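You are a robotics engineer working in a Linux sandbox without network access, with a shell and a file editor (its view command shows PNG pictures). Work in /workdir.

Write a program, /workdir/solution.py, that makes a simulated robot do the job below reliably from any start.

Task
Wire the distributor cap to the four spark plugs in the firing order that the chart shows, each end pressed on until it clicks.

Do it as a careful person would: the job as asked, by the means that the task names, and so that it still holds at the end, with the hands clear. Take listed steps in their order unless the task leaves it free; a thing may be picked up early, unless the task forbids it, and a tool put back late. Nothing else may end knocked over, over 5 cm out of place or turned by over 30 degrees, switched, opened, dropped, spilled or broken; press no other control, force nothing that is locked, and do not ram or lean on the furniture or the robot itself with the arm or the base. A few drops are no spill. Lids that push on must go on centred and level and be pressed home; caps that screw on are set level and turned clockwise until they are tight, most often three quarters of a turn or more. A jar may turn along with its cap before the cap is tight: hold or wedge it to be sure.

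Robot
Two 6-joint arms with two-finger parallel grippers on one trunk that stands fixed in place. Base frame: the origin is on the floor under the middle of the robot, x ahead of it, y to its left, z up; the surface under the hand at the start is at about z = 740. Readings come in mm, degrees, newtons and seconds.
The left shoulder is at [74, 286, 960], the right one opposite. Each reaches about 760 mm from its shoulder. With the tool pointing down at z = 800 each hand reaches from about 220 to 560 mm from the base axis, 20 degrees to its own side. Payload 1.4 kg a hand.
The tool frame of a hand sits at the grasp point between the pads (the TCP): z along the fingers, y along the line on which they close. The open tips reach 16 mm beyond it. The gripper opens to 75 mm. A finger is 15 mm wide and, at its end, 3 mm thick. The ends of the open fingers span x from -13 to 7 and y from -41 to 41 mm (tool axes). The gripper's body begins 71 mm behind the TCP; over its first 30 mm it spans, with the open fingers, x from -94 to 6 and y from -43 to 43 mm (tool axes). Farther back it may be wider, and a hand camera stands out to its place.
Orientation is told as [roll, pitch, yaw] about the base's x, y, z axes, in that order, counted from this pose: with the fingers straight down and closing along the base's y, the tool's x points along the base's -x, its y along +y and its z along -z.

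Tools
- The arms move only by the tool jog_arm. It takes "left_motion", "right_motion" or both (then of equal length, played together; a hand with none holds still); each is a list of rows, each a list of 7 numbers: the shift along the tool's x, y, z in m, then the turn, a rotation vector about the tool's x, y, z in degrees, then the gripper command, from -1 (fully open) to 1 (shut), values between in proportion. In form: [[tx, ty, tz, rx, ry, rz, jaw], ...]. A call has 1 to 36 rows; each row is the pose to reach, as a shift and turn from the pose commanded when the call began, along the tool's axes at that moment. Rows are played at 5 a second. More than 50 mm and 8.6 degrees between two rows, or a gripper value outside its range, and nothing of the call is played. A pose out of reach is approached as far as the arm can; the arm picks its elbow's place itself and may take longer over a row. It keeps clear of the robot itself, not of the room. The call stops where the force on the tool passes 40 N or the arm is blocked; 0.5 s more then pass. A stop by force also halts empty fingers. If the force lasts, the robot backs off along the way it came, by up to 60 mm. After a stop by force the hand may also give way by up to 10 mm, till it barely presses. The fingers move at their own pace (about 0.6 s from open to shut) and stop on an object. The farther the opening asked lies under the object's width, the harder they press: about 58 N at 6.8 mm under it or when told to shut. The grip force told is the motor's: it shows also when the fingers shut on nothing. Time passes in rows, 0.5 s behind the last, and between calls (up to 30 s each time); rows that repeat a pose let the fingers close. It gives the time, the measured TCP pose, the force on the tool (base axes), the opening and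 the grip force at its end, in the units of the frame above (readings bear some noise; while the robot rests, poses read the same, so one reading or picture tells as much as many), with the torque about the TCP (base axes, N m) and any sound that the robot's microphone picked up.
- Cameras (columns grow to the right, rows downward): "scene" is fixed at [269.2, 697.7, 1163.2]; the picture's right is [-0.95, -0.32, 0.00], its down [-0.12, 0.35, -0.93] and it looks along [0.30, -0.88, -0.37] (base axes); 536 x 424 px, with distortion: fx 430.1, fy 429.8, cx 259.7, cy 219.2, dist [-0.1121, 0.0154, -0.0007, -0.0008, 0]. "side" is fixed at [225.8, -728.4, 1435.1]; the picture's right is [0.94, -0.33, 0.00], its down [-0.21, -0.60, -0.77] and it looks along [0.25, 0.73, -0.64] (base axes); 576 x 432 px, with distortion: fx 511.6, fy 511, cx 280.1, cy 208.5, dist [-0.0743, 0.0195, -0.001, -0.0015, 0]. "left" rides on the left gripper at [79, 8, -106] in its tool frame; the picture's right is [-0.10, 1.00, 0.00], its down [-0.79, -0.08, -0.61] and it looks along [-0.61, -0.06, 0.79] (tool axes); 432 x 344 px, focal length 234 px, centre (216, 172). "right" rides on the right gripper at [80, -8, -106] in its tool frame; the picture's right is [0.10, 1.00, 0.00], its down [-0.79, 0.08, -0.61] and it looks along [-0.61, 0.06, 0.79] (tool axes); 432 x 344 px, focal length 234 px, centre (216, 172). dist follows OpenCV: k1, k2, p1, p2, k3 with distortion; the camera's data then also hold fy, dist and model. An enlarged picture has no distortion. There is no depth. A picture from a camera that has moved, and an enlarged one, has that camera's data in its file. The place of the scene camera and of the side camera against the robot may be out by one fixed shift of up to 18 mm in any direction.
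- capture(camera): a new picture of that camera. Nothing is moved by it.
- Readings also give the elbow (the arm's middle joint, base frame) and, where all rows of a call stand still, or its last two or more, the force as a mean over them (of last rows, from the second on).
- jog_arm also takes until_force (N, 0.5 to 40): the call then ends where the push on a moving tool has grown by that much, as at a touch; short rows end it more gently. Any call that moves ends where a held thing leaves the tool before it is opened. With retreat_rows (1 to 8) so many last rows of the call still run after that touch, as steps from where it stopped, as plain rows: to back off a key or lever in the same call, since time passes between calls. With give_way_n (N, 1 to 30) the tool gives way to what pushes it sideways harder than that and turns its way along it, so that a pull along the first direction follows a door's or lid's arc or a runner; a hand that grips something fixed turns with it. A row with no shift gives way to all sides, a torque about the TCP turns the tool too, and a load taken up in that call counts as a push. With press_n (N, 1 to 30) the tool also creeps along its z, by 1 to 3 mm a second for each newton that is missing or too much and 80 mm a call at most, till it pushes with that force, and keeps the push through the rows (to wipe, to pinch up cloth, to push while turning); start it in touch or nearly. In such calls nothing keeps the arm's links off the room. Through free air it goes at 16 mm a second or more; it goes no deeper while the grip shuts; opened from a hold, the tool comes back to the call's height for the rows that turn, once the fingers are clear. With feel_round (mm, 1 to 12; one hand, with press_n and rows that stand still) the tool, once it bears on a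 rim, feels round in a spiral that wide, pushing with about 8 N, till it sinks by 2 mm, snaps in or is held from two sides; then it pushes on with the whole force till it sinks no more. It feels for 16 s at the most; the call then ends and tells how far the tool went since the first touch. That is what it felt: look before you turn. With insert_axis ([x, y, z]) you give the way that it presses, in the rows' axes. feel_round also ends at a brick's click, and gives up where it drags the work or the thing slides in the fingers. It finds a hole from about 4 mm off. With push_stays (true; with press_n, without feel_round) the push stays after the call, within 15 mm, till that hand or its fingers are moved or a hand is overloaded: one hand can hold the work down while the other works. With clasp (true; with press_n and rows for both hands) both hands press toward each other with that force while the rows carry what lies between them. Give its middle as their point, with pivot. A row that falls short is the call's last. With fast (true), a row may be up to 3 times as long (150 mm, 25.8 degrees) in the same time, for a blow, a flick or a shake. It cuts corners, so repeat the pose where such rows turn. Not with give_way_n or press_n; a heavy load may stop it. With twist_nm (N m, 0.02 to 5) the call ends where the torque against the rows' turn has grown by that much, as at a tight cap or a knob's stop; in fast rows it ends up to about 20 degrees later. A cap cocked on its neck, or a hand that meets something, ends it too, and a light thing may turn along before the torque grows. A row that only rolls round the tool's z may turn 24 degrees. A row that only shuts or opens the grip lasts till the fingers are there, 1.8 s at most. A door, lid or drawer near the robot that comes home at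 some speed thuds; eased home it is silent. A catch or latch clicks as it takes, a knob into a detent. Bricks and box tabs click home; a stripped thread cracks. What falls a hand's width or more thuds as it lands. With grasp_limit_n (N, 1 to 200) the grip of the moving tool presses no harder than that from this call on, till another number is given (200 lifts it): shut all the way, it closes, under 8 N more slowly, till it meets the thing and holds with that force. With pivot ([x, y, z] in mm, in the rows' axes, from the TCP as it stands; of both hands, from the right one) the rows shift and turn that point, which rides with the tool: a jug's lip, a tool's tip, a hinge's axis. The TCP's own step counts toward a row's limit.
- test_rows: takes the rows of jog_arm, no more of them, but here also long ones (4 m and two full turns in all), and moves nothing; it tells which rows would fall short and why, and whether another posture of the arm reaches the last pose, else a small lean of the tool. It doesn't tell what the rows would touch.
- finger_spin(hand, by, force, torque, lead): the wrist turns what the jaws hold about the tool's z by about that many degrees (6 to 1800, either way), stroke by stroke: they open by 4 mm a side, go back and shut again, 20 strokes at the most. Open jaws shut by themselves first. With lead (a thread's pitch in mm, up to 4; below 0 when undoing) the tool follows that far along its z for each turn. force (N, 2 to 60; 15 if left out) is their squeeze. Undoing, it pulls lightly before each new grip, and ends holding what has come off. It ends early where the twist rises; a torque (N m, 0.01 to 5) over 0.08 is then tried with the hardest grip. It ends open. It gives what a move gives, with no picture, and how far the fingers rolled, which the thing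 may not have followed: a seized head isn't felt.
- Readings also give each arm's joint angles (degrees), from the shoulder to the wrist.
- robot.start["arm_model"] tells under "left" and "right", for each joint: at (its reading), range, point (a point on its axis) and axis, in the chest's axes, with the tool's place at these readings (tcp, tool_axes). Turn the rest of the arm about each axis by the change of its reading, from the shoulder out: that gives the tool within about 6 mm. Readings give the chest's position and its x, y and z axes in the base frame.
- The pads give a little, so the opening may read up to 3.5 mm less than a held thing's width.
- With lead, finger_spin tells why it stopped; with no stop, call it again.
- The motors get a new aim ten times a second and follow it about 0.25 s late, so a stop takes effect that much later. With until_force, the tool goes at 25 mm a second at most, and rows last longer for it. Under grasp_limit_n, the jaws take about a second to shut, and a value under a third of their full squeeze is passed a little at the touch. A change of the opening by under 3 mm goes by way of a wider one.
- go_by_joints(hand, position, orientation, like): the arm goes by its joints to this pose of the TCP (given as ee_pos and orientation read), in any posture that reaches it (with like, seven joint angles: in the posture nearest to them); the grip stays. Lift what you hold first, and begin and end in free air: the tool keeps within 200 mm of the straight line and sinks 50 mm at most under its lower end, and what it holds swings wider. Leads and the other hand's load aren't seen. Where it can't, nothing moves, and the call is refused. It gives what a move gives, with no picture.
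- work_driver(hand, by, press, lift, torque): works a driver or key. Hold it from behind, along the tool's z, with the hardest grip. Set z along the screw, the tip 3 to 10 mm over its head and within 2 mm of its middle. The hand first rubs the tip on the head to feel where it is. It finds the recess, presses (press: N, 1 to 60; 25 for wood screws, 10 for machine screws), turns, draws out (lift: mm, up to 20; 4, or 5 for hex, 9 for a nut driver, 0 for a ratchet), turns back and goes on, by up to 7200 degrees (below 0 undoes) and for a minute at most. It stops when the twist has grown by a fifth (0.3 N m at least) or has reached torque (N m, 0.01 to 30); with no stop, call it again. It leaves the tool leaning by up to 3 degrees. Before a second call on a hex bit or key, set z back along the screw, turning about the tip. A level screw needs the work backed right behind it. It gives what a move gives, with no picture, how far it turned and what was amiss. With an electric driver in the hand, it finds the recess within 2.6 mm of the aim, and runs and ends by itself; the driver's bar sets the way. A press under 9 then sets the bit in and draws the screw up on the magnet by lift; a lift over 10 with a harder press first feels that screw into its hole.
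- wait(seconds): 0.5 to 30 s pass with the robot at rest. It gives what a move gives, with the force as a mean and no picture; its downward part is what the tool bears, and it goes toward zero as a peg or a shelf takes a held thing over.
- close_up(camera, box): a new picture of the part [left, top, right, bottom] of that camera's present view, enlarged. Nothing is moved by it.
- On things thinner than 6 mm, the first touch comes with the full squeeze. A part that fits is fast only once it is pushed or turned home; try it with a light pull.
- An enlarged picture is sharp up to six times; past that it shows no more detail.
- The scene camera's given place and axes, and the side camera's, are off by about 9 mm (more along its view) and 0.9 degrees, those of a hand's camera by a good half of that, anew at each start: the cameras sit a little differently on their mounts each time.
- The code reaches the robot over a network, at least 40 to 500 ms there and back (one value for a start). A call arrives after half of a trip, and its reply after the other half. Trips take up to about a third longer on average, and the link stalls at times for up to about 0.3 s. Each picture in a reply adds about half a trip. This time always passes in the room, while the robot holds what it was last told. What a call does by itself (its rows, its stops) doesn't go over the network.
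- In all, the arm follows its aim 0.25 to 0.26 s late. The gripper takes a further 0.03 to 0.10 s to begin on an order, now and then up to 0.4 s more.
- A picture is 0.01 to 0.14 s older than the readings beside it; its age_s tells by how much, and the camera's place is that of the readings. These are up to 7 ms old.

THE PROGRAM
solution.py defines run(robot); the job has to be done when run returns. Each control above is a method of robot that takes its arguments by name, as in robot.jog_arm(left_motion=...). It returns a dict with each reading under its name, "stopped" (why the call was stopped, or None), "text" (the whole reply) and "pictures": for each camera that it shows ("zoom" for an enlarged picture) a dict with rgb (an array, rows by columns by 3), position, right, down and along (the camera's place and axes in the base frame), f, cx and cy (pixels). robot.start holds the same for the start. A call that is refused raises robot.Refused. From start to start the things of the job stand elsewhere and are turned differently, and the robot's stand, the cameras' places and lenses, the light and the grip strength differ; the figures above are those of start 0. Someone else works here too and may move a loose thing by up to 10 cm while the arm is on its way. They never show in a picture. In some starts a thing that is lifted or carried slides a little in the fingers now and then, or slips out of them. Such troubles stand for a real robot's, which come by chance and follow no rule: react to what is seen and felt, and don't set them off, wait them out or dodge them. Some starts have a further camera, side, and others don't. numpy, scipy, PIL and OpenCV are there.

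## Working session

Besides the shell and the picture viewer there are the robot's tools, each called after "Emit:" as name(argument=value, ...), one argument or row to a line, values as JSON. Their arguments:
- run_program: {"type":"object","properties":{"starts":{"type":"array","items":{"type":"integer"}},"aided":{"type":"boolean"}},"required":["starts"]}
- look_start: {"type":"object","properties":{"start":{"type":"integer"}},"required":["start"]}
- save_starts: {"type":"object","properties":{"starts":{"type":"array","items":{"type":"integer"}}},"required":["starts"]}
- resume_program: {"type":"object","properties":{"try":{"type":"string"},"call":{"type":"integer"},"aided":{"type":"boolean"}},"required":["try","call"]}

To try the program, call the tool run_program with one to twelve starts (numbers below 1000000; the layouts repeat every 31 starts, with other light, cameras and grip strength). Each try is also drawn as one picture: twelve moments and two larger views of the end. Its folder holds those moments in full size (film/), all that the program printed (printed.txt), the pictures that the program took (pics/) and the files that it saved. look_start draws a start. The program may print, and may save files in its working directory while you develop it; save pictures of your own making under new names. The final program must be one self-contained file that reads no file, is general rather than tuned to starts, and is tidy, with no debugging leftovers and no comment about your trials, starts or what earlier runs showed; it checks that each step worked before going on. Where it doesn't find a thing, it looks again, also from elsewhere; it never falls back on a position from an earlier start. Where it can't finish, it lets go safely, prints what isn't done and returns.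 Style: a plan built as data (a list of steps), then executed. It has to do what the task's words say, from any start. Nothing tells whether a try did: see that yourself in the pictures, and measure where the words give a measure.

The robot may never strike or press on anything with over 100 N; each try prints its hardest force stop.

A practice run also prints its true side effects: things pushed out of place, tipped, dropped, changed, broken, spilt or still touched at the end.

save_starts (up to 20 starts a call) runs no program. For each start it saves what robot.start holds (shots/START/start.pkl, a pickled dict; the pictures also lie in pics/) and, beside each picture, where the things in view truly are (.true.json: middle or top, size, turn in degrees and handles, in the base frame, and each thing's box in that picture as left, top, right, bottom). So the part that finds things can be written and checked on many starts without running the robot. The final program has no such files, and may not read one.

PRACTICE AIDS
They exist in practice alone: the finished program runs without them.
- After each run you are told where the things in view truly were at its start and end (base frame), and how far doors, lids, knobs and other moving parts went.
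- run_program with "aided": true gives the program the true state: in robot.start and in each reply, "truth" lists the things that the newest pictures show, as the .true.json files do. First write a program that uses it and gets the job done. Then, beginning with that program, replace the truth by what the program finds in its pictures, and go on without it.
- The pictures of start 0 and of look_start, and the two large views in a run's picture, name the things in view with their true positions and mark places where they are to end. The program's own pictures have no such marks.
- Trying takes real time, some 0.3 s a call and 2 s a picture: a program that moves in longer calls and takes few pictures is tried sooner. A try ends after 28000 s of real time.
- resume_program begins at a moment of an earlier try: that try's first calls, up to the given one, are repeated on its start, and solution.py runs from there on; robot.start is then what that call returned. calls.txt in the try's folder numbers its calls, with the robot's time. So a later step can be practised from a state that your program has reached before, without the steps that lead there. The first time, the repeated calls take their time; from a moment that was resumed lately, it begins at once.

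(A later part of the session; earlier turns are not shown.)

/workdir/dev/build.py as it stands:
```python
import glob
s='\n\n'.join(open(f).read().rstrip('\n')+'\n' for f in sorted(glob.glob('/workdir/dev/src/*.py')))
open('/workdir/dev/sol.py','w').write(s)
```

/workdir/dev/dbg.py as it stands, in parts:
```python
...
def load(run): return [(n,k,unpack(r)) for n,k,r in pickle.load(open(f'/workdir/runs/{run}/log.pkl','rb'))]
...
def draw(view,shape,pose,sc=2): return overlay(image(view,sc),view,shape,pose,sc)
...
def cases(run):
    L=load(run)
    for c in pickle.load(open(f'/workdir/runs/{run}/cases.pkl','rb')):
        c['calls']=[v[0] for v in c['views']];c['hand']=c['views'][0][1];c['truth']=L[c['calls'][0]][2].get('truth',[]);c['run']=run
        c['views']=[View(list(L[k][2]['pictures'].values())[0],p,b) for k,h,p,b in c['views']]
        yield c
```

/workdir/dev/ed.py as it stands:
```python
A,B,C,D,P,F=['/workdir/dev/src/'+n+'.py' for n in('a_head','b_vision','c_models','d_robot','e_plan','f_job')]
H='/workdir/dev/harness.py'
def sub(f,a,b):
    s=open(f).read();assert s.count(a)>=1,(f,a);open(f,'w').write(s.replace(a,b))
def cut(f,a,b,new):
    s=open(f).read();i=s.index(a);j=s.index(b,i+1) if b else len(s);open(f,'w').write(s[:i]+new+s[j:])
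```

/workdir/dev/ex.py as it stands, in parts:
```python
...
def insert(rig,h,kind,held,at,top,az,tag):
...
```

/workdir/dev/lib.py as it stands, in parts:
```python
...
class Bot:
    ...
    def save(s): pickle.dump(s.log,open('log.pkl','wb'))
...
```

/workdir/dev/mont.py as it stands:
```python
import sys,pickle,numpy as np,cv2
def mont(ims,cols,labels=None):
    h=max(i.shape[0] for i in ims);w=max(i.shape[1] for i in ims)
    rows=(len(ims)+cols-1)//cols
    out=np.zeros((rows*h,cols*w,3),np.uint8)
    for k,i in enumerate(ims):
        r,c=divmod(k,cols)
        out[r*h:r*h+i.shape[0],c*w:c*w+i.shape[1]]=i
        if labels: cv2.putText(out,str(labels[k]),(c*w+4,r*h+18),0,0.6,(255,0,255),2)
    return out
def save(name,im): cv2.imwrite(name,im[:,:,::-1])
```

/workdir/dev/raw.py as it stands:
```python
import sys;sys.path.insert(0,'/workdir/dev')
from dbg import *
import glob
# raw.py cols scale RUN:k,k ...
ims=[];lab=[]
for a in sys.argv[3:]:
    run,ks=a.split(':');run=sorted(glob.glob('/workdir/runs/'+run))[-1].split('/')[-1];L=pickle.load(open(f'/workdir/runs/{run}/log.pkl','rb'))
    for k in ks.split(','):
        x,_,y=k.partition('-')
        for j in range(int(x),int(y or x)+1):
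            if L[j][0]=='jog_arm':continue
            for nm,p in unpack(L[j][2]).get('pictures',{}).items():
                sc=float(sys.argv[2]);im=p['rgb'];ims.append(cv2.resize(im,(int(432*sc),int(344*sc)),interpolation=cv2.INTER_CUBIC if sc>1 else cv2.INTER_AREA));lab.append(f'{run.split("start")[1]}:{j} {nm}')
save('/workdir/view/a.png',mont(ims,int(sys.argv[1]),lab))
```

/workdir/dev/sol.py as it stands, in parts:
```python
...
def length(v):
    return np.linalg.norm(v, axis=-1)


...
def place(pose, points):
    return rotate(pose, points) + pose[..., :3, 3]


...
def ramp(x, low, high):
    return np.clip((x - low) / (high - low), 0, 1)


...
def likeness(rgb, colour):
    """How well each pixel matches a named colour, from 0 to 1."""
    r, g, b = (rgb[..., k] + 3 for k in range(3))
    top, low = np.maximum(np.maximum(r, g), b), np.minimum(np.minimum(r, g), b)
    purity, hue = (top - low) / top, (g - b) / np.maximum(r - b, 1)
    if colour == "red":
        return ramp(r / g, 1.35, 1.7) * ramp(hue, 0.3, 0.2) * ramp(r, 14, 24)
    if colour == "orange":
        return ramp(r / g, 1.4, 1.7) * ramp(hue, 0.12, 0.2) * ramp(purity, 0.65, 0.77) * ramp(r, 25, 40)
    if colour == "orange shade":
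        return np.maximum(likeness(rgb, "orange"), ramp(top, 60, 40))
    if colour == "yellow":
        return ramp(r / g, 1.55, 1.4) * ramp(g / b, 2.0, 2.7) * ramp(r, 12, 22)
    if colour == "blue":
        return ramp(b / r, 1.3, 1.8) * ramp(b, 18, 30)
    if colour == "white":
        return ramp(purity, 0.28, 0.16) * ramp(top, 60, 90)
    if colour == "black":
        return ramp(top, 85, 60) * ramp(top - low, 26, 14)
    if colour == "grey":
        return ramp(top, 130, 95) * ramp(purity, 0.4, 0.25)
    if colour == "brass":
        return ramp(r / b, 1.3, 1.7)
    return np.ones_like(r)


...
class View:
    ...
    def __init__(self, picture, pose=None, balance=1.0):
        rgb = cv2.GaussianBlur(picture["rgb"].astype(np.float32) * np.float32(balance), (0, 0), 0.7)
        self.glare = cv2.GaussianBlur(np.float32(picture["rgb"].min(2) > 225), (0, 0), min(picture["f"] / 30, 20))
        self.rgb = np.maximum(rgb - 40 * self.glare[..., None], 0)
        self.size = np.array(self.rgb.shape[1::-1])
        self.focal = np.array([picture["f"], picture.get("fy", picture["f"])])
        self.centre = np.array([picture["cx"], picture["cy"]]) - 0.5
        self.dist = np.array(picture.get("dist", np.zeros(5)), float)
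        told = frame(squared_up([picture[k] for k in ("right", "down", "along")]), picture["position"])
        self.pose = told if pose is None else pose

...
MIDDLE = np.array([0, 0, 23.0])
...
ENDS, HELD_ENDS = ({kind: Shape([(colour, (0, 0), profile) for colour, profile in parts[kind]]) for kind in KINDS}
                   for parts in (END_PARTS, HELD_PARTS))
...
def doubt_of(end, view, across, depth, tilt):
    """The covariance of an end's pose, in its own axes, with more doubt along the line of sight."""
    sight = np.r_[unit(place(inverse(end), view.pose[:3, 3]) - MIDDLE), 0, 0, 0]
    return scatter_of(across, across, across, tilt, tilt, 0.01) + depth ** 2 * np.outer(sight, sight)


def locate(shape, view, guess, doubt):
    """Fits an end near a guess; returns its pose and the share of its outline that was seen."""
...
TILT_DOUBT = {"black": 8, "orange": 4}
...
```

View /workdir/view/a.png

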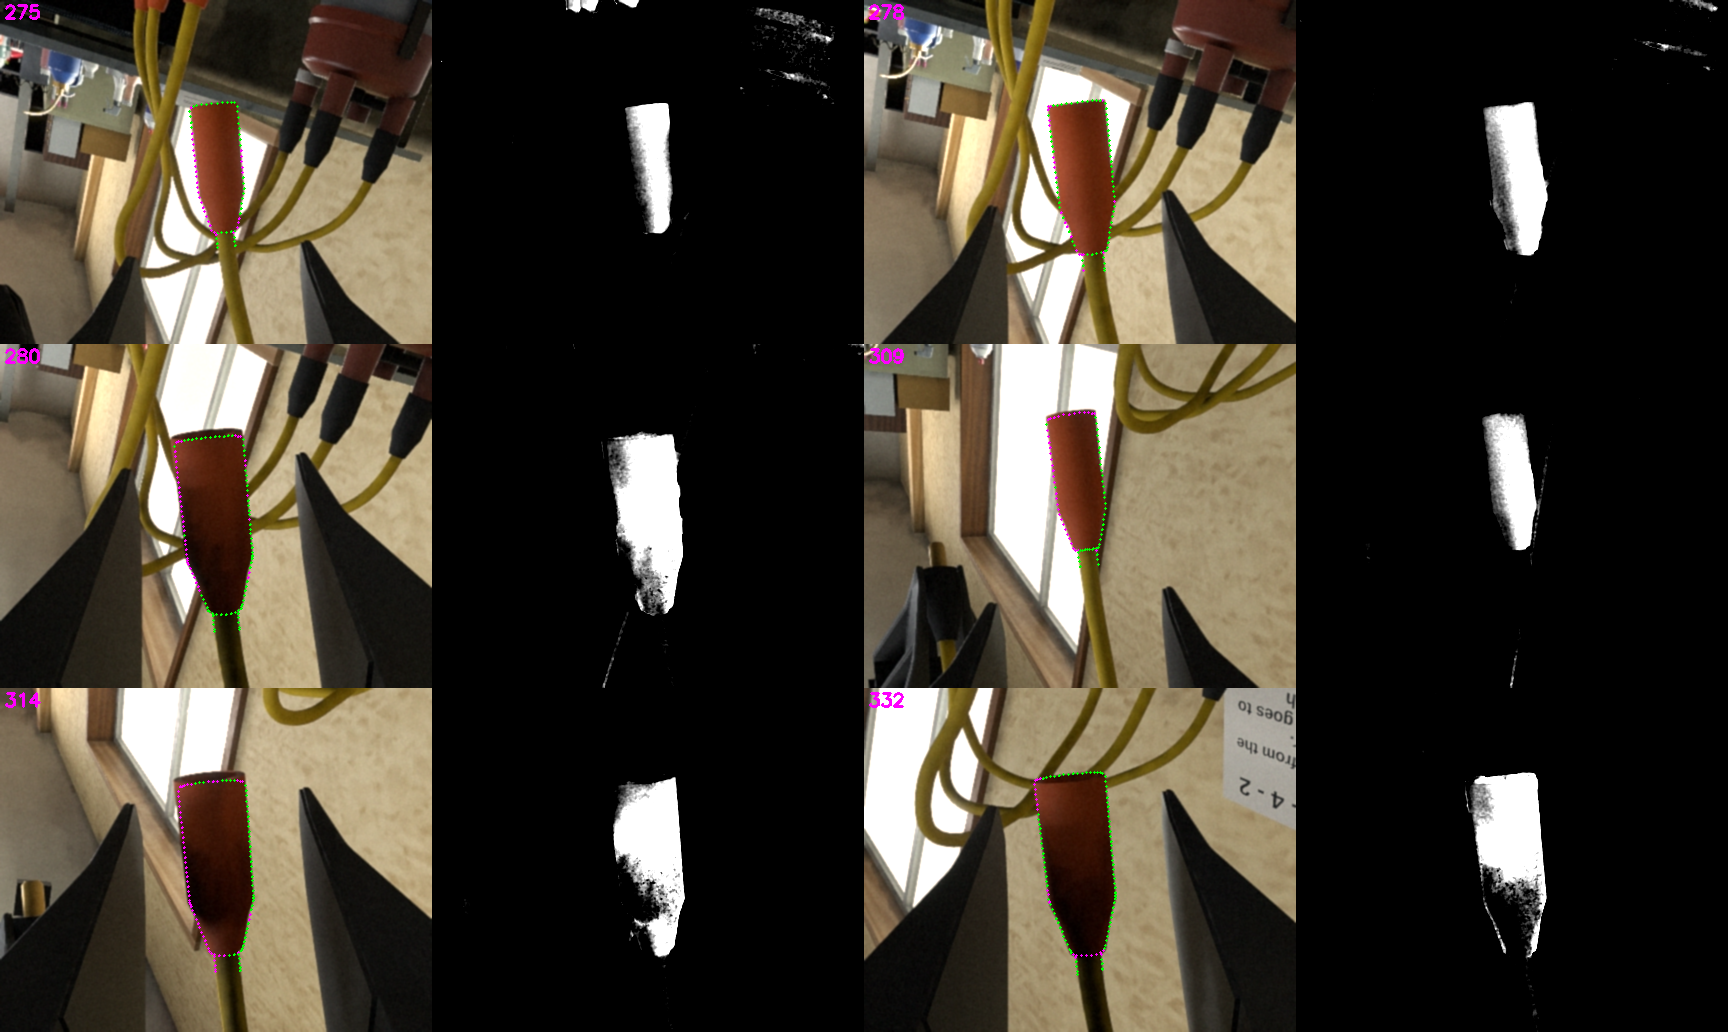

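```bash
cd /workdir && export OMP_NUM_THREADS=1; cat > dev/t26.py <<'E'
import sys,glob,re;sys.path.insert(0,'/workdir/dev')
from dbg import *
C=[];rng=np.random.default_rng(0)
for run in [r.split('/')[-1] for r in sorted(glob.glob('/workdir/runs/'+sys.argv[1]))]:
    for c in cases(run):
        if c['who']=='look_closely' and c['kind']==sys.argv[2] and c['support']>=0.3 and (c['support']<0.8 or rng.random()<.3):C.append(c)
R=[];ims=[];lab=[]
for c in C:
    v=c['views'][-1];g=c['guess'] if c['support']<0.8 else c['found']
    E,su=locate(ENDS[c['kind']],v,g,doubt_of(g,v,6,10,TILT_DOUBT[c['kind']]))
    R.append([c['support'],su,length(place(E,MIDDLE)-place(c['found'],MIDDLE))]);c['new']=(E,su)
R=np.array(R);print(len(R),'old',np.percentile(R[:,0],[3,10,25,50]).round(2).tolist(),'new',np.percentile(R[:,1],[3,10,25,50]).round(2).tolist(),'moved (good)',np.percentile(R[R[:,0]>.8,2],[50,90,100]))
for c in sorted(C,key=lambda c:c['new'][1])[:20]:
    ims.append(cv2.resize(draw(c['views'][-1],ENDS[c['kind']],c['new'][0],1),(360,287)));lab.append(f"{c['run'][1:3]}/{c['run'][9:]}:{c['calls'][-1]} {c['new'][1]:.2f}")
save('/workdir/view/a.png',mont(ims,5,lab))
E
python3 dev/t26.py '02[01]_*' orange; python3 - <<'E'
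import sys;sys.path.insert(0,'dev')
from ed import *
sub(B,'''    if colour == "orange":
        return ramp(r / g, 1.4, 1.7) * ramp(hue, 0.12, 0.2) * ramp(purity, 0.65, 0.77) * ramp(r, 25, 40)
''','''    if colour == "orange":
        plain = ramp(hue, 0.12, 0.2) * ramp(purity, 0.65, 0.77) * ramp(r, 25, 40)
        return ramp(r / g, 1.4, 1.7) * np.maximum(plain, 0.5 * ramp(r / g, 1.55, 1.8) * ramp(r, 12, 20))
''')
sub(B,'''np.float32(picture["rgb"].min(2) > 225)''','''np.float32(ramp(picture["rgb"].min(2), 205, 225))''')
E
python3 dev/build.py; python3 dev/t26.py '02[01]_*' orange
```

```text
120 old [0.32, 0.4, 0.5, 0.68] new [0.35, 0.42, 0.52, 0.75] moved (good) [0.2 0.4 0.7]
120 old [0.32, 0.4, 0.5, 0.68] new [0.26, 0.31, 0.47, 0.74] moved (good) [0.7 1.6 1.7]
```

View /workdir/view/a.png

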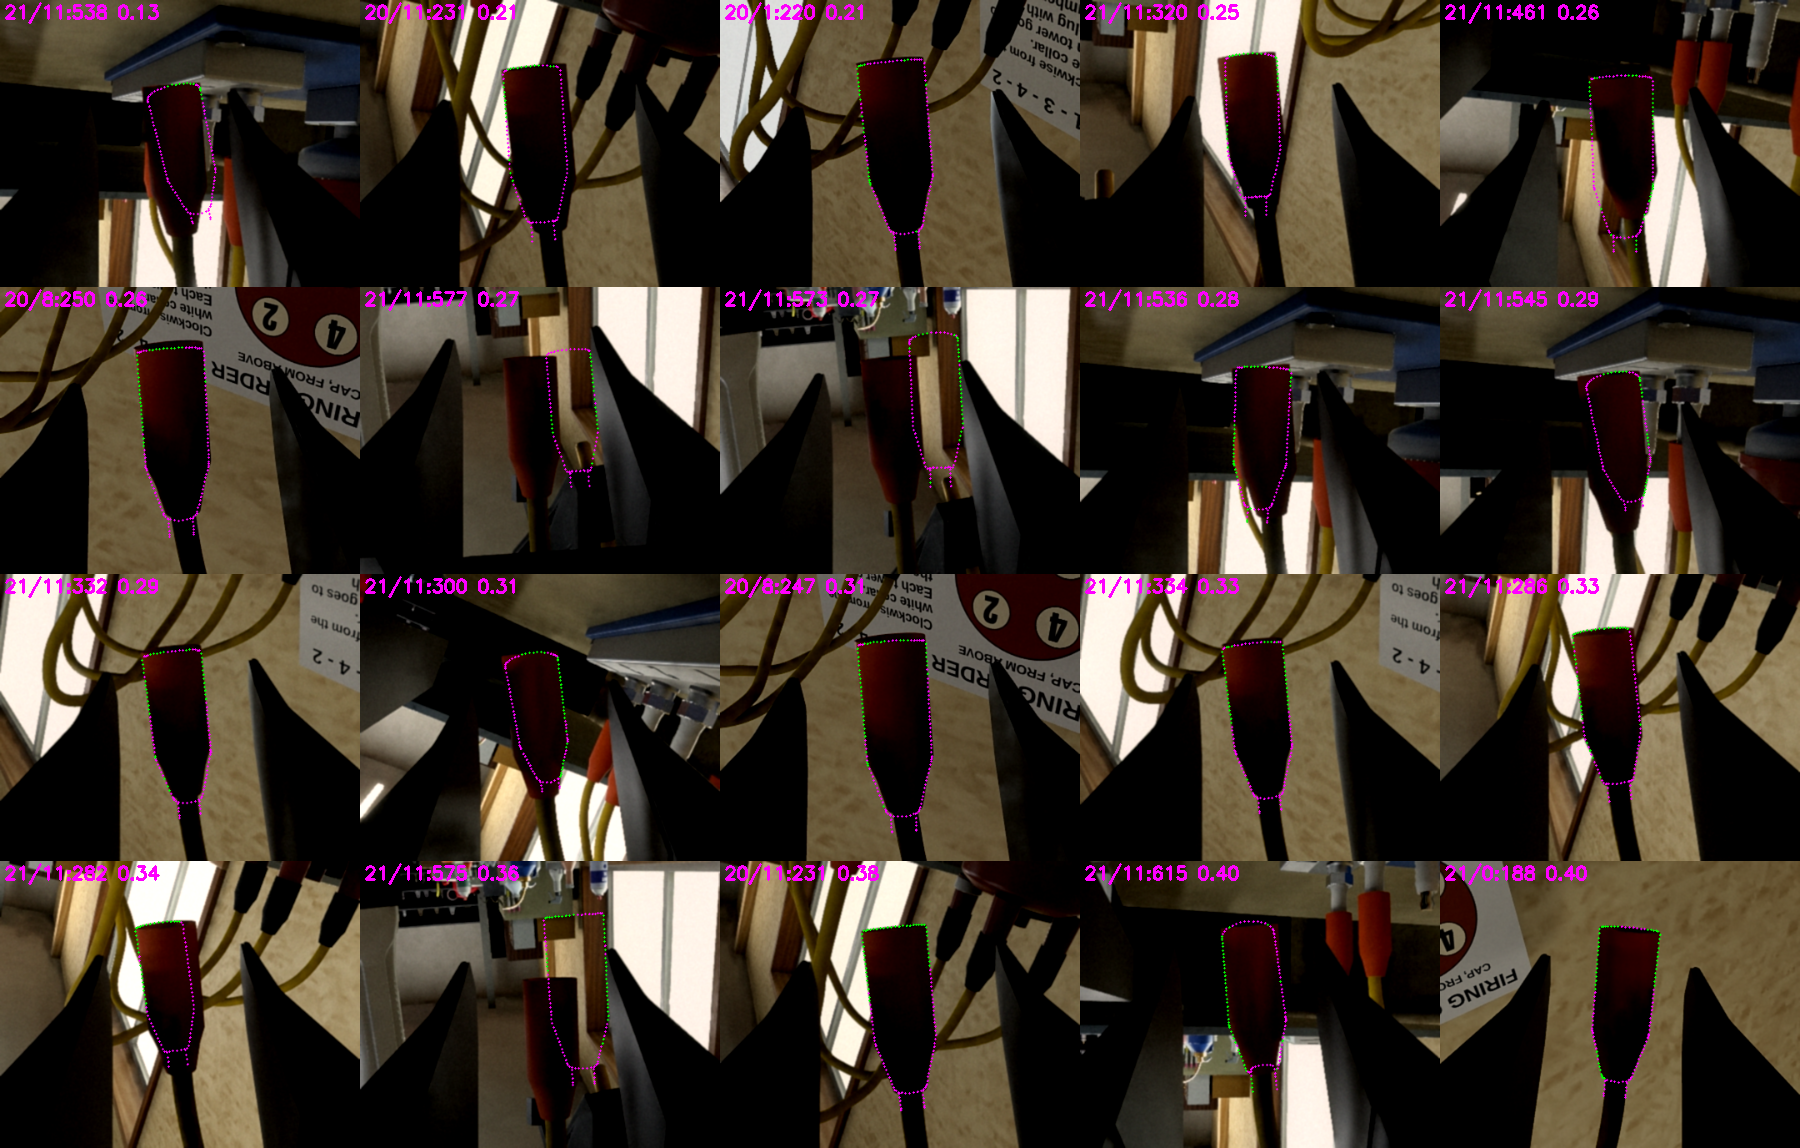

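```bash
cd /workdir && export OMP_NUM_THREADS=1; python3 - <<'E'
import sys;sys.path.insert(0,'dev')
from ed import *
sub(B,'''np.float32(ramp(picture["rgb"].min(2), 205, 225))''','''ramp(np.float32(picture["rgb"].min(2)), 205, 225)''')
E
python3 dev/build.py; python3 dev/t26.py '02[01]_*' orange
```

```text
120 old [0.32, 0.4, 0.5, 0.68] new [0.48, 0.55, 0.72, 0.86] moved (good) [0.1 0.5 1.1]
```

View /workdir/view/a.png

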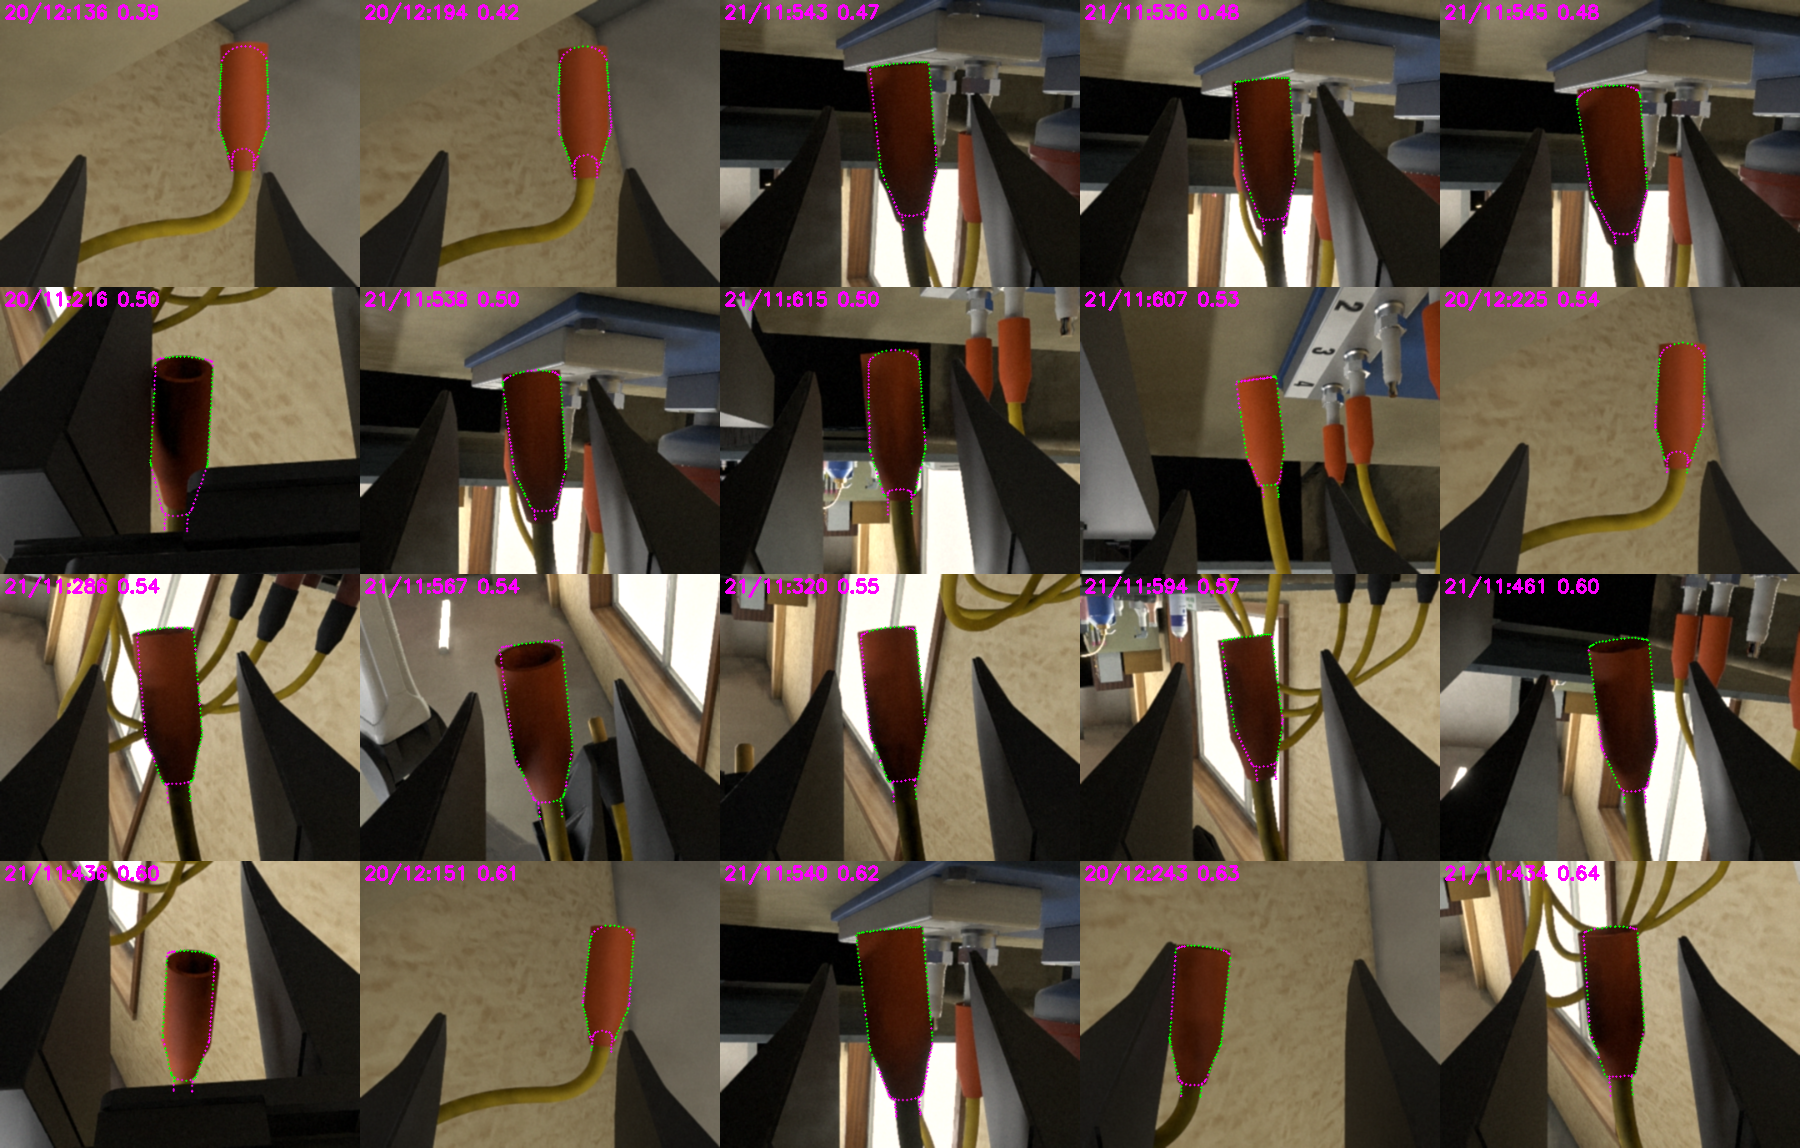

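```bash
cd /workdir && export OMP_NUM_THREADS=1; python3 - <<'E'
import pickle
L=pickle.load(open('runs/021_start11/log.pkl','rb'))
for j in range(393,415):
    n,k,r=L[j]
    if 'left_ee_pos' in r and n!='capture':print(j,n,{a:len(b) for a,b in k.items() if 'motion' in a},r['left_ee_pos'],r['left_orientation'],r['left_width'],r['right_ee_pos'],r['right_orientation'],[(t['name'][0],t['centre']) for t in r.get('truth',[]) if 'end' in t['name'] and t['centre'][2]>890])
E
python3 dev/raw.py 3 1.2 021_start11:402,403,408,409,414,415
```

```text
394 jog_arm {'right_motion': 3, 'left_motion': 3} [309.3, -42.2, 911.3] [-5.7, -70.3, -41.9] 16.5 [473.3, -96.2, 923.9] [3.2, -65.5, 82.5] [('b', [473.0, -89.0, 925.0]), ('o', [314.0, -33.0, 897.0])]
395 jog_arm {'right_motion': 4, 'left_motion': 4} [264.3, -49.3, 916.9] [-7.7, -71.0, -39.2] 16.4 [470.3, -113.0, 924.4] [4.2, -65.3, 81.8] [('b', [470.0, -104.0, 926.0]), ('o', [271.0, -38.0, 902.0])]
396 jog_arm {'right_motion': 7, 'left_motion': 7} [264.6, -49.1, 1047.0] [-8.2, -70.9, -38.7] 16.5 [471.5, -112.8, 1040.1] [3.9, -65.5, 82.4] [('b', [471.0, -104.0, 1042.0]), ('o', [269.0, -42.0, 1031.0])]
397 jog_arm {'left_motion': 2, 'right_motion': 2} [267.0, -46.6, 1036.2] [-6.2, -68.8, -40.0] 16.5 [470.0, -110.7, 1038.7] [5.0, -65.5, 81.6] [('b', [471.0, -104.0, 1041.0]), ('o', [271.0, -39.0, 1021.0])]
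398 jog_arm {'left_motion': 2} [267.1, -45.2, 1026.4] [-4.5, -67.0, -41.5] 34.5 [470.1, -111.9, 1038.9] [5.1, -65.4, 81.3] [('b', [470.0, -104.0, 1040.0]), ('o', [465.0, -57.0, 1011.0])]
399 jog_arm {'left_motion': 4} [237.9, -14.7, 1050.5] [-4.9, -66.9, -41.3] 34.5 [470.2, -111.9, 1038.9] [5.1, -65.4, 81.4] [('b', [470.0, -104.0, 1040.0]), ('o', [440.0, -37.0, 1010.0])]
400 jog_arm {'right_motion': 23, 'left_motion': 23} [296.3, 197.2, 925.6] [-61.1, -64.8, -20.6] 55.4 [252.2, 66.7, 1003.6] [0.1, -14.1, 50.7] [('b', [256.0, 72.0, 991.0]), ('o', [414.0, 293.0, 990.0])]
401 wait {} [296.3, 197.2, 925.6] [-61.1, -64.8, -20.5] 55.4 [252.2, 66.7, 1003.5] [0.1, -14.1, 50.7] [('b', [256.0, 72.0, 991.0]), ('o', [414.0, 293.0, 990.0])]
404 jog_arm {'left_motion': 2} [296.7, 197.1, 924.3] [-62.1, -64.7, -19.7] 55.4 [252.1, 66.7, 1003.4] [0.1, -14.0, 50.7] [('b', [256.0, 72.0, 991.0]), ('o', [416.0, 294.0, 989.0])]
405 jog_arm {'left_motion': 4, 'right_motion': 4} [296.5, 198.6, 992.5] [-63.5, -64.2, -18.4] 55.4 [251.4, 66.7, 1021.5] [0.1, -14.1, 50.7] [('b', [255.0, 72.0, 1010.0]), ('o', [419.0, 299.0, 1074.0])]
406 jog_arm {'right_motion': 10, 'left_motion': 10} [257.4, 135.7, 857.1] [-51.6, -52.9, -40.7] 55.4 [166.0, 68.1, 945.3] [-0.8, 6.1, 4.8] [('b', [171.0, 68.0, 930.0]), ('o', [392.0, 194.0, 905.0])]
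407 wait {} [257.2, 135.7, 857.0] [-51.6, -52.8, -40.7] 55.4 [165.9, 68.0, 945.2] [-0.9, 6.1, 4.8] [('b', [171.0, 68.0, 930.0]), ('o', [391.0, 194.0, 905.0])]
410 jog_arm {'left_motion': 5} [264.5, 201.5, 879.8] [-51.2, -52.1, -41.4] 55.5 [165.7, 67.9, 945.1] [-0.9, 6.2, 4.8] [('b', [171.0, 68.0, 930.0])]
411 jog_arm {'left_motion': 3, 'right_motion': 3} [263.5, 200.9, 921.8] [-51.9, -51.9, -41.0] 55.5 [163.5, 64.6, 973.6] [-1.8, 6.7, 4.7] [('b', [168.0, 66.0, 959.0])]
412 jog_arm {'right_motion': 17, 'left_motion': 17} [202.5, 152.9, 1032.2] [-63.5, -77.8, -3.5] 55.5 [204.5, -10.6, 1076.8] [1.2, -23.7, 89.2] [('b', [202.0, -1.0, 1067.0]), ('o', [175.0, 80.0, 968.0])]
413 wait {} [202.5, 152.9, 1032.1] [-63.5, -77.8, -3.6] 55.5 [204.5, -10.7, 1076.8] [1.1, -23.7, 89.2] [('b', [202.0, -1.0, 1067.0]), ('o', [176.0, 79.0, 969.0])]
```

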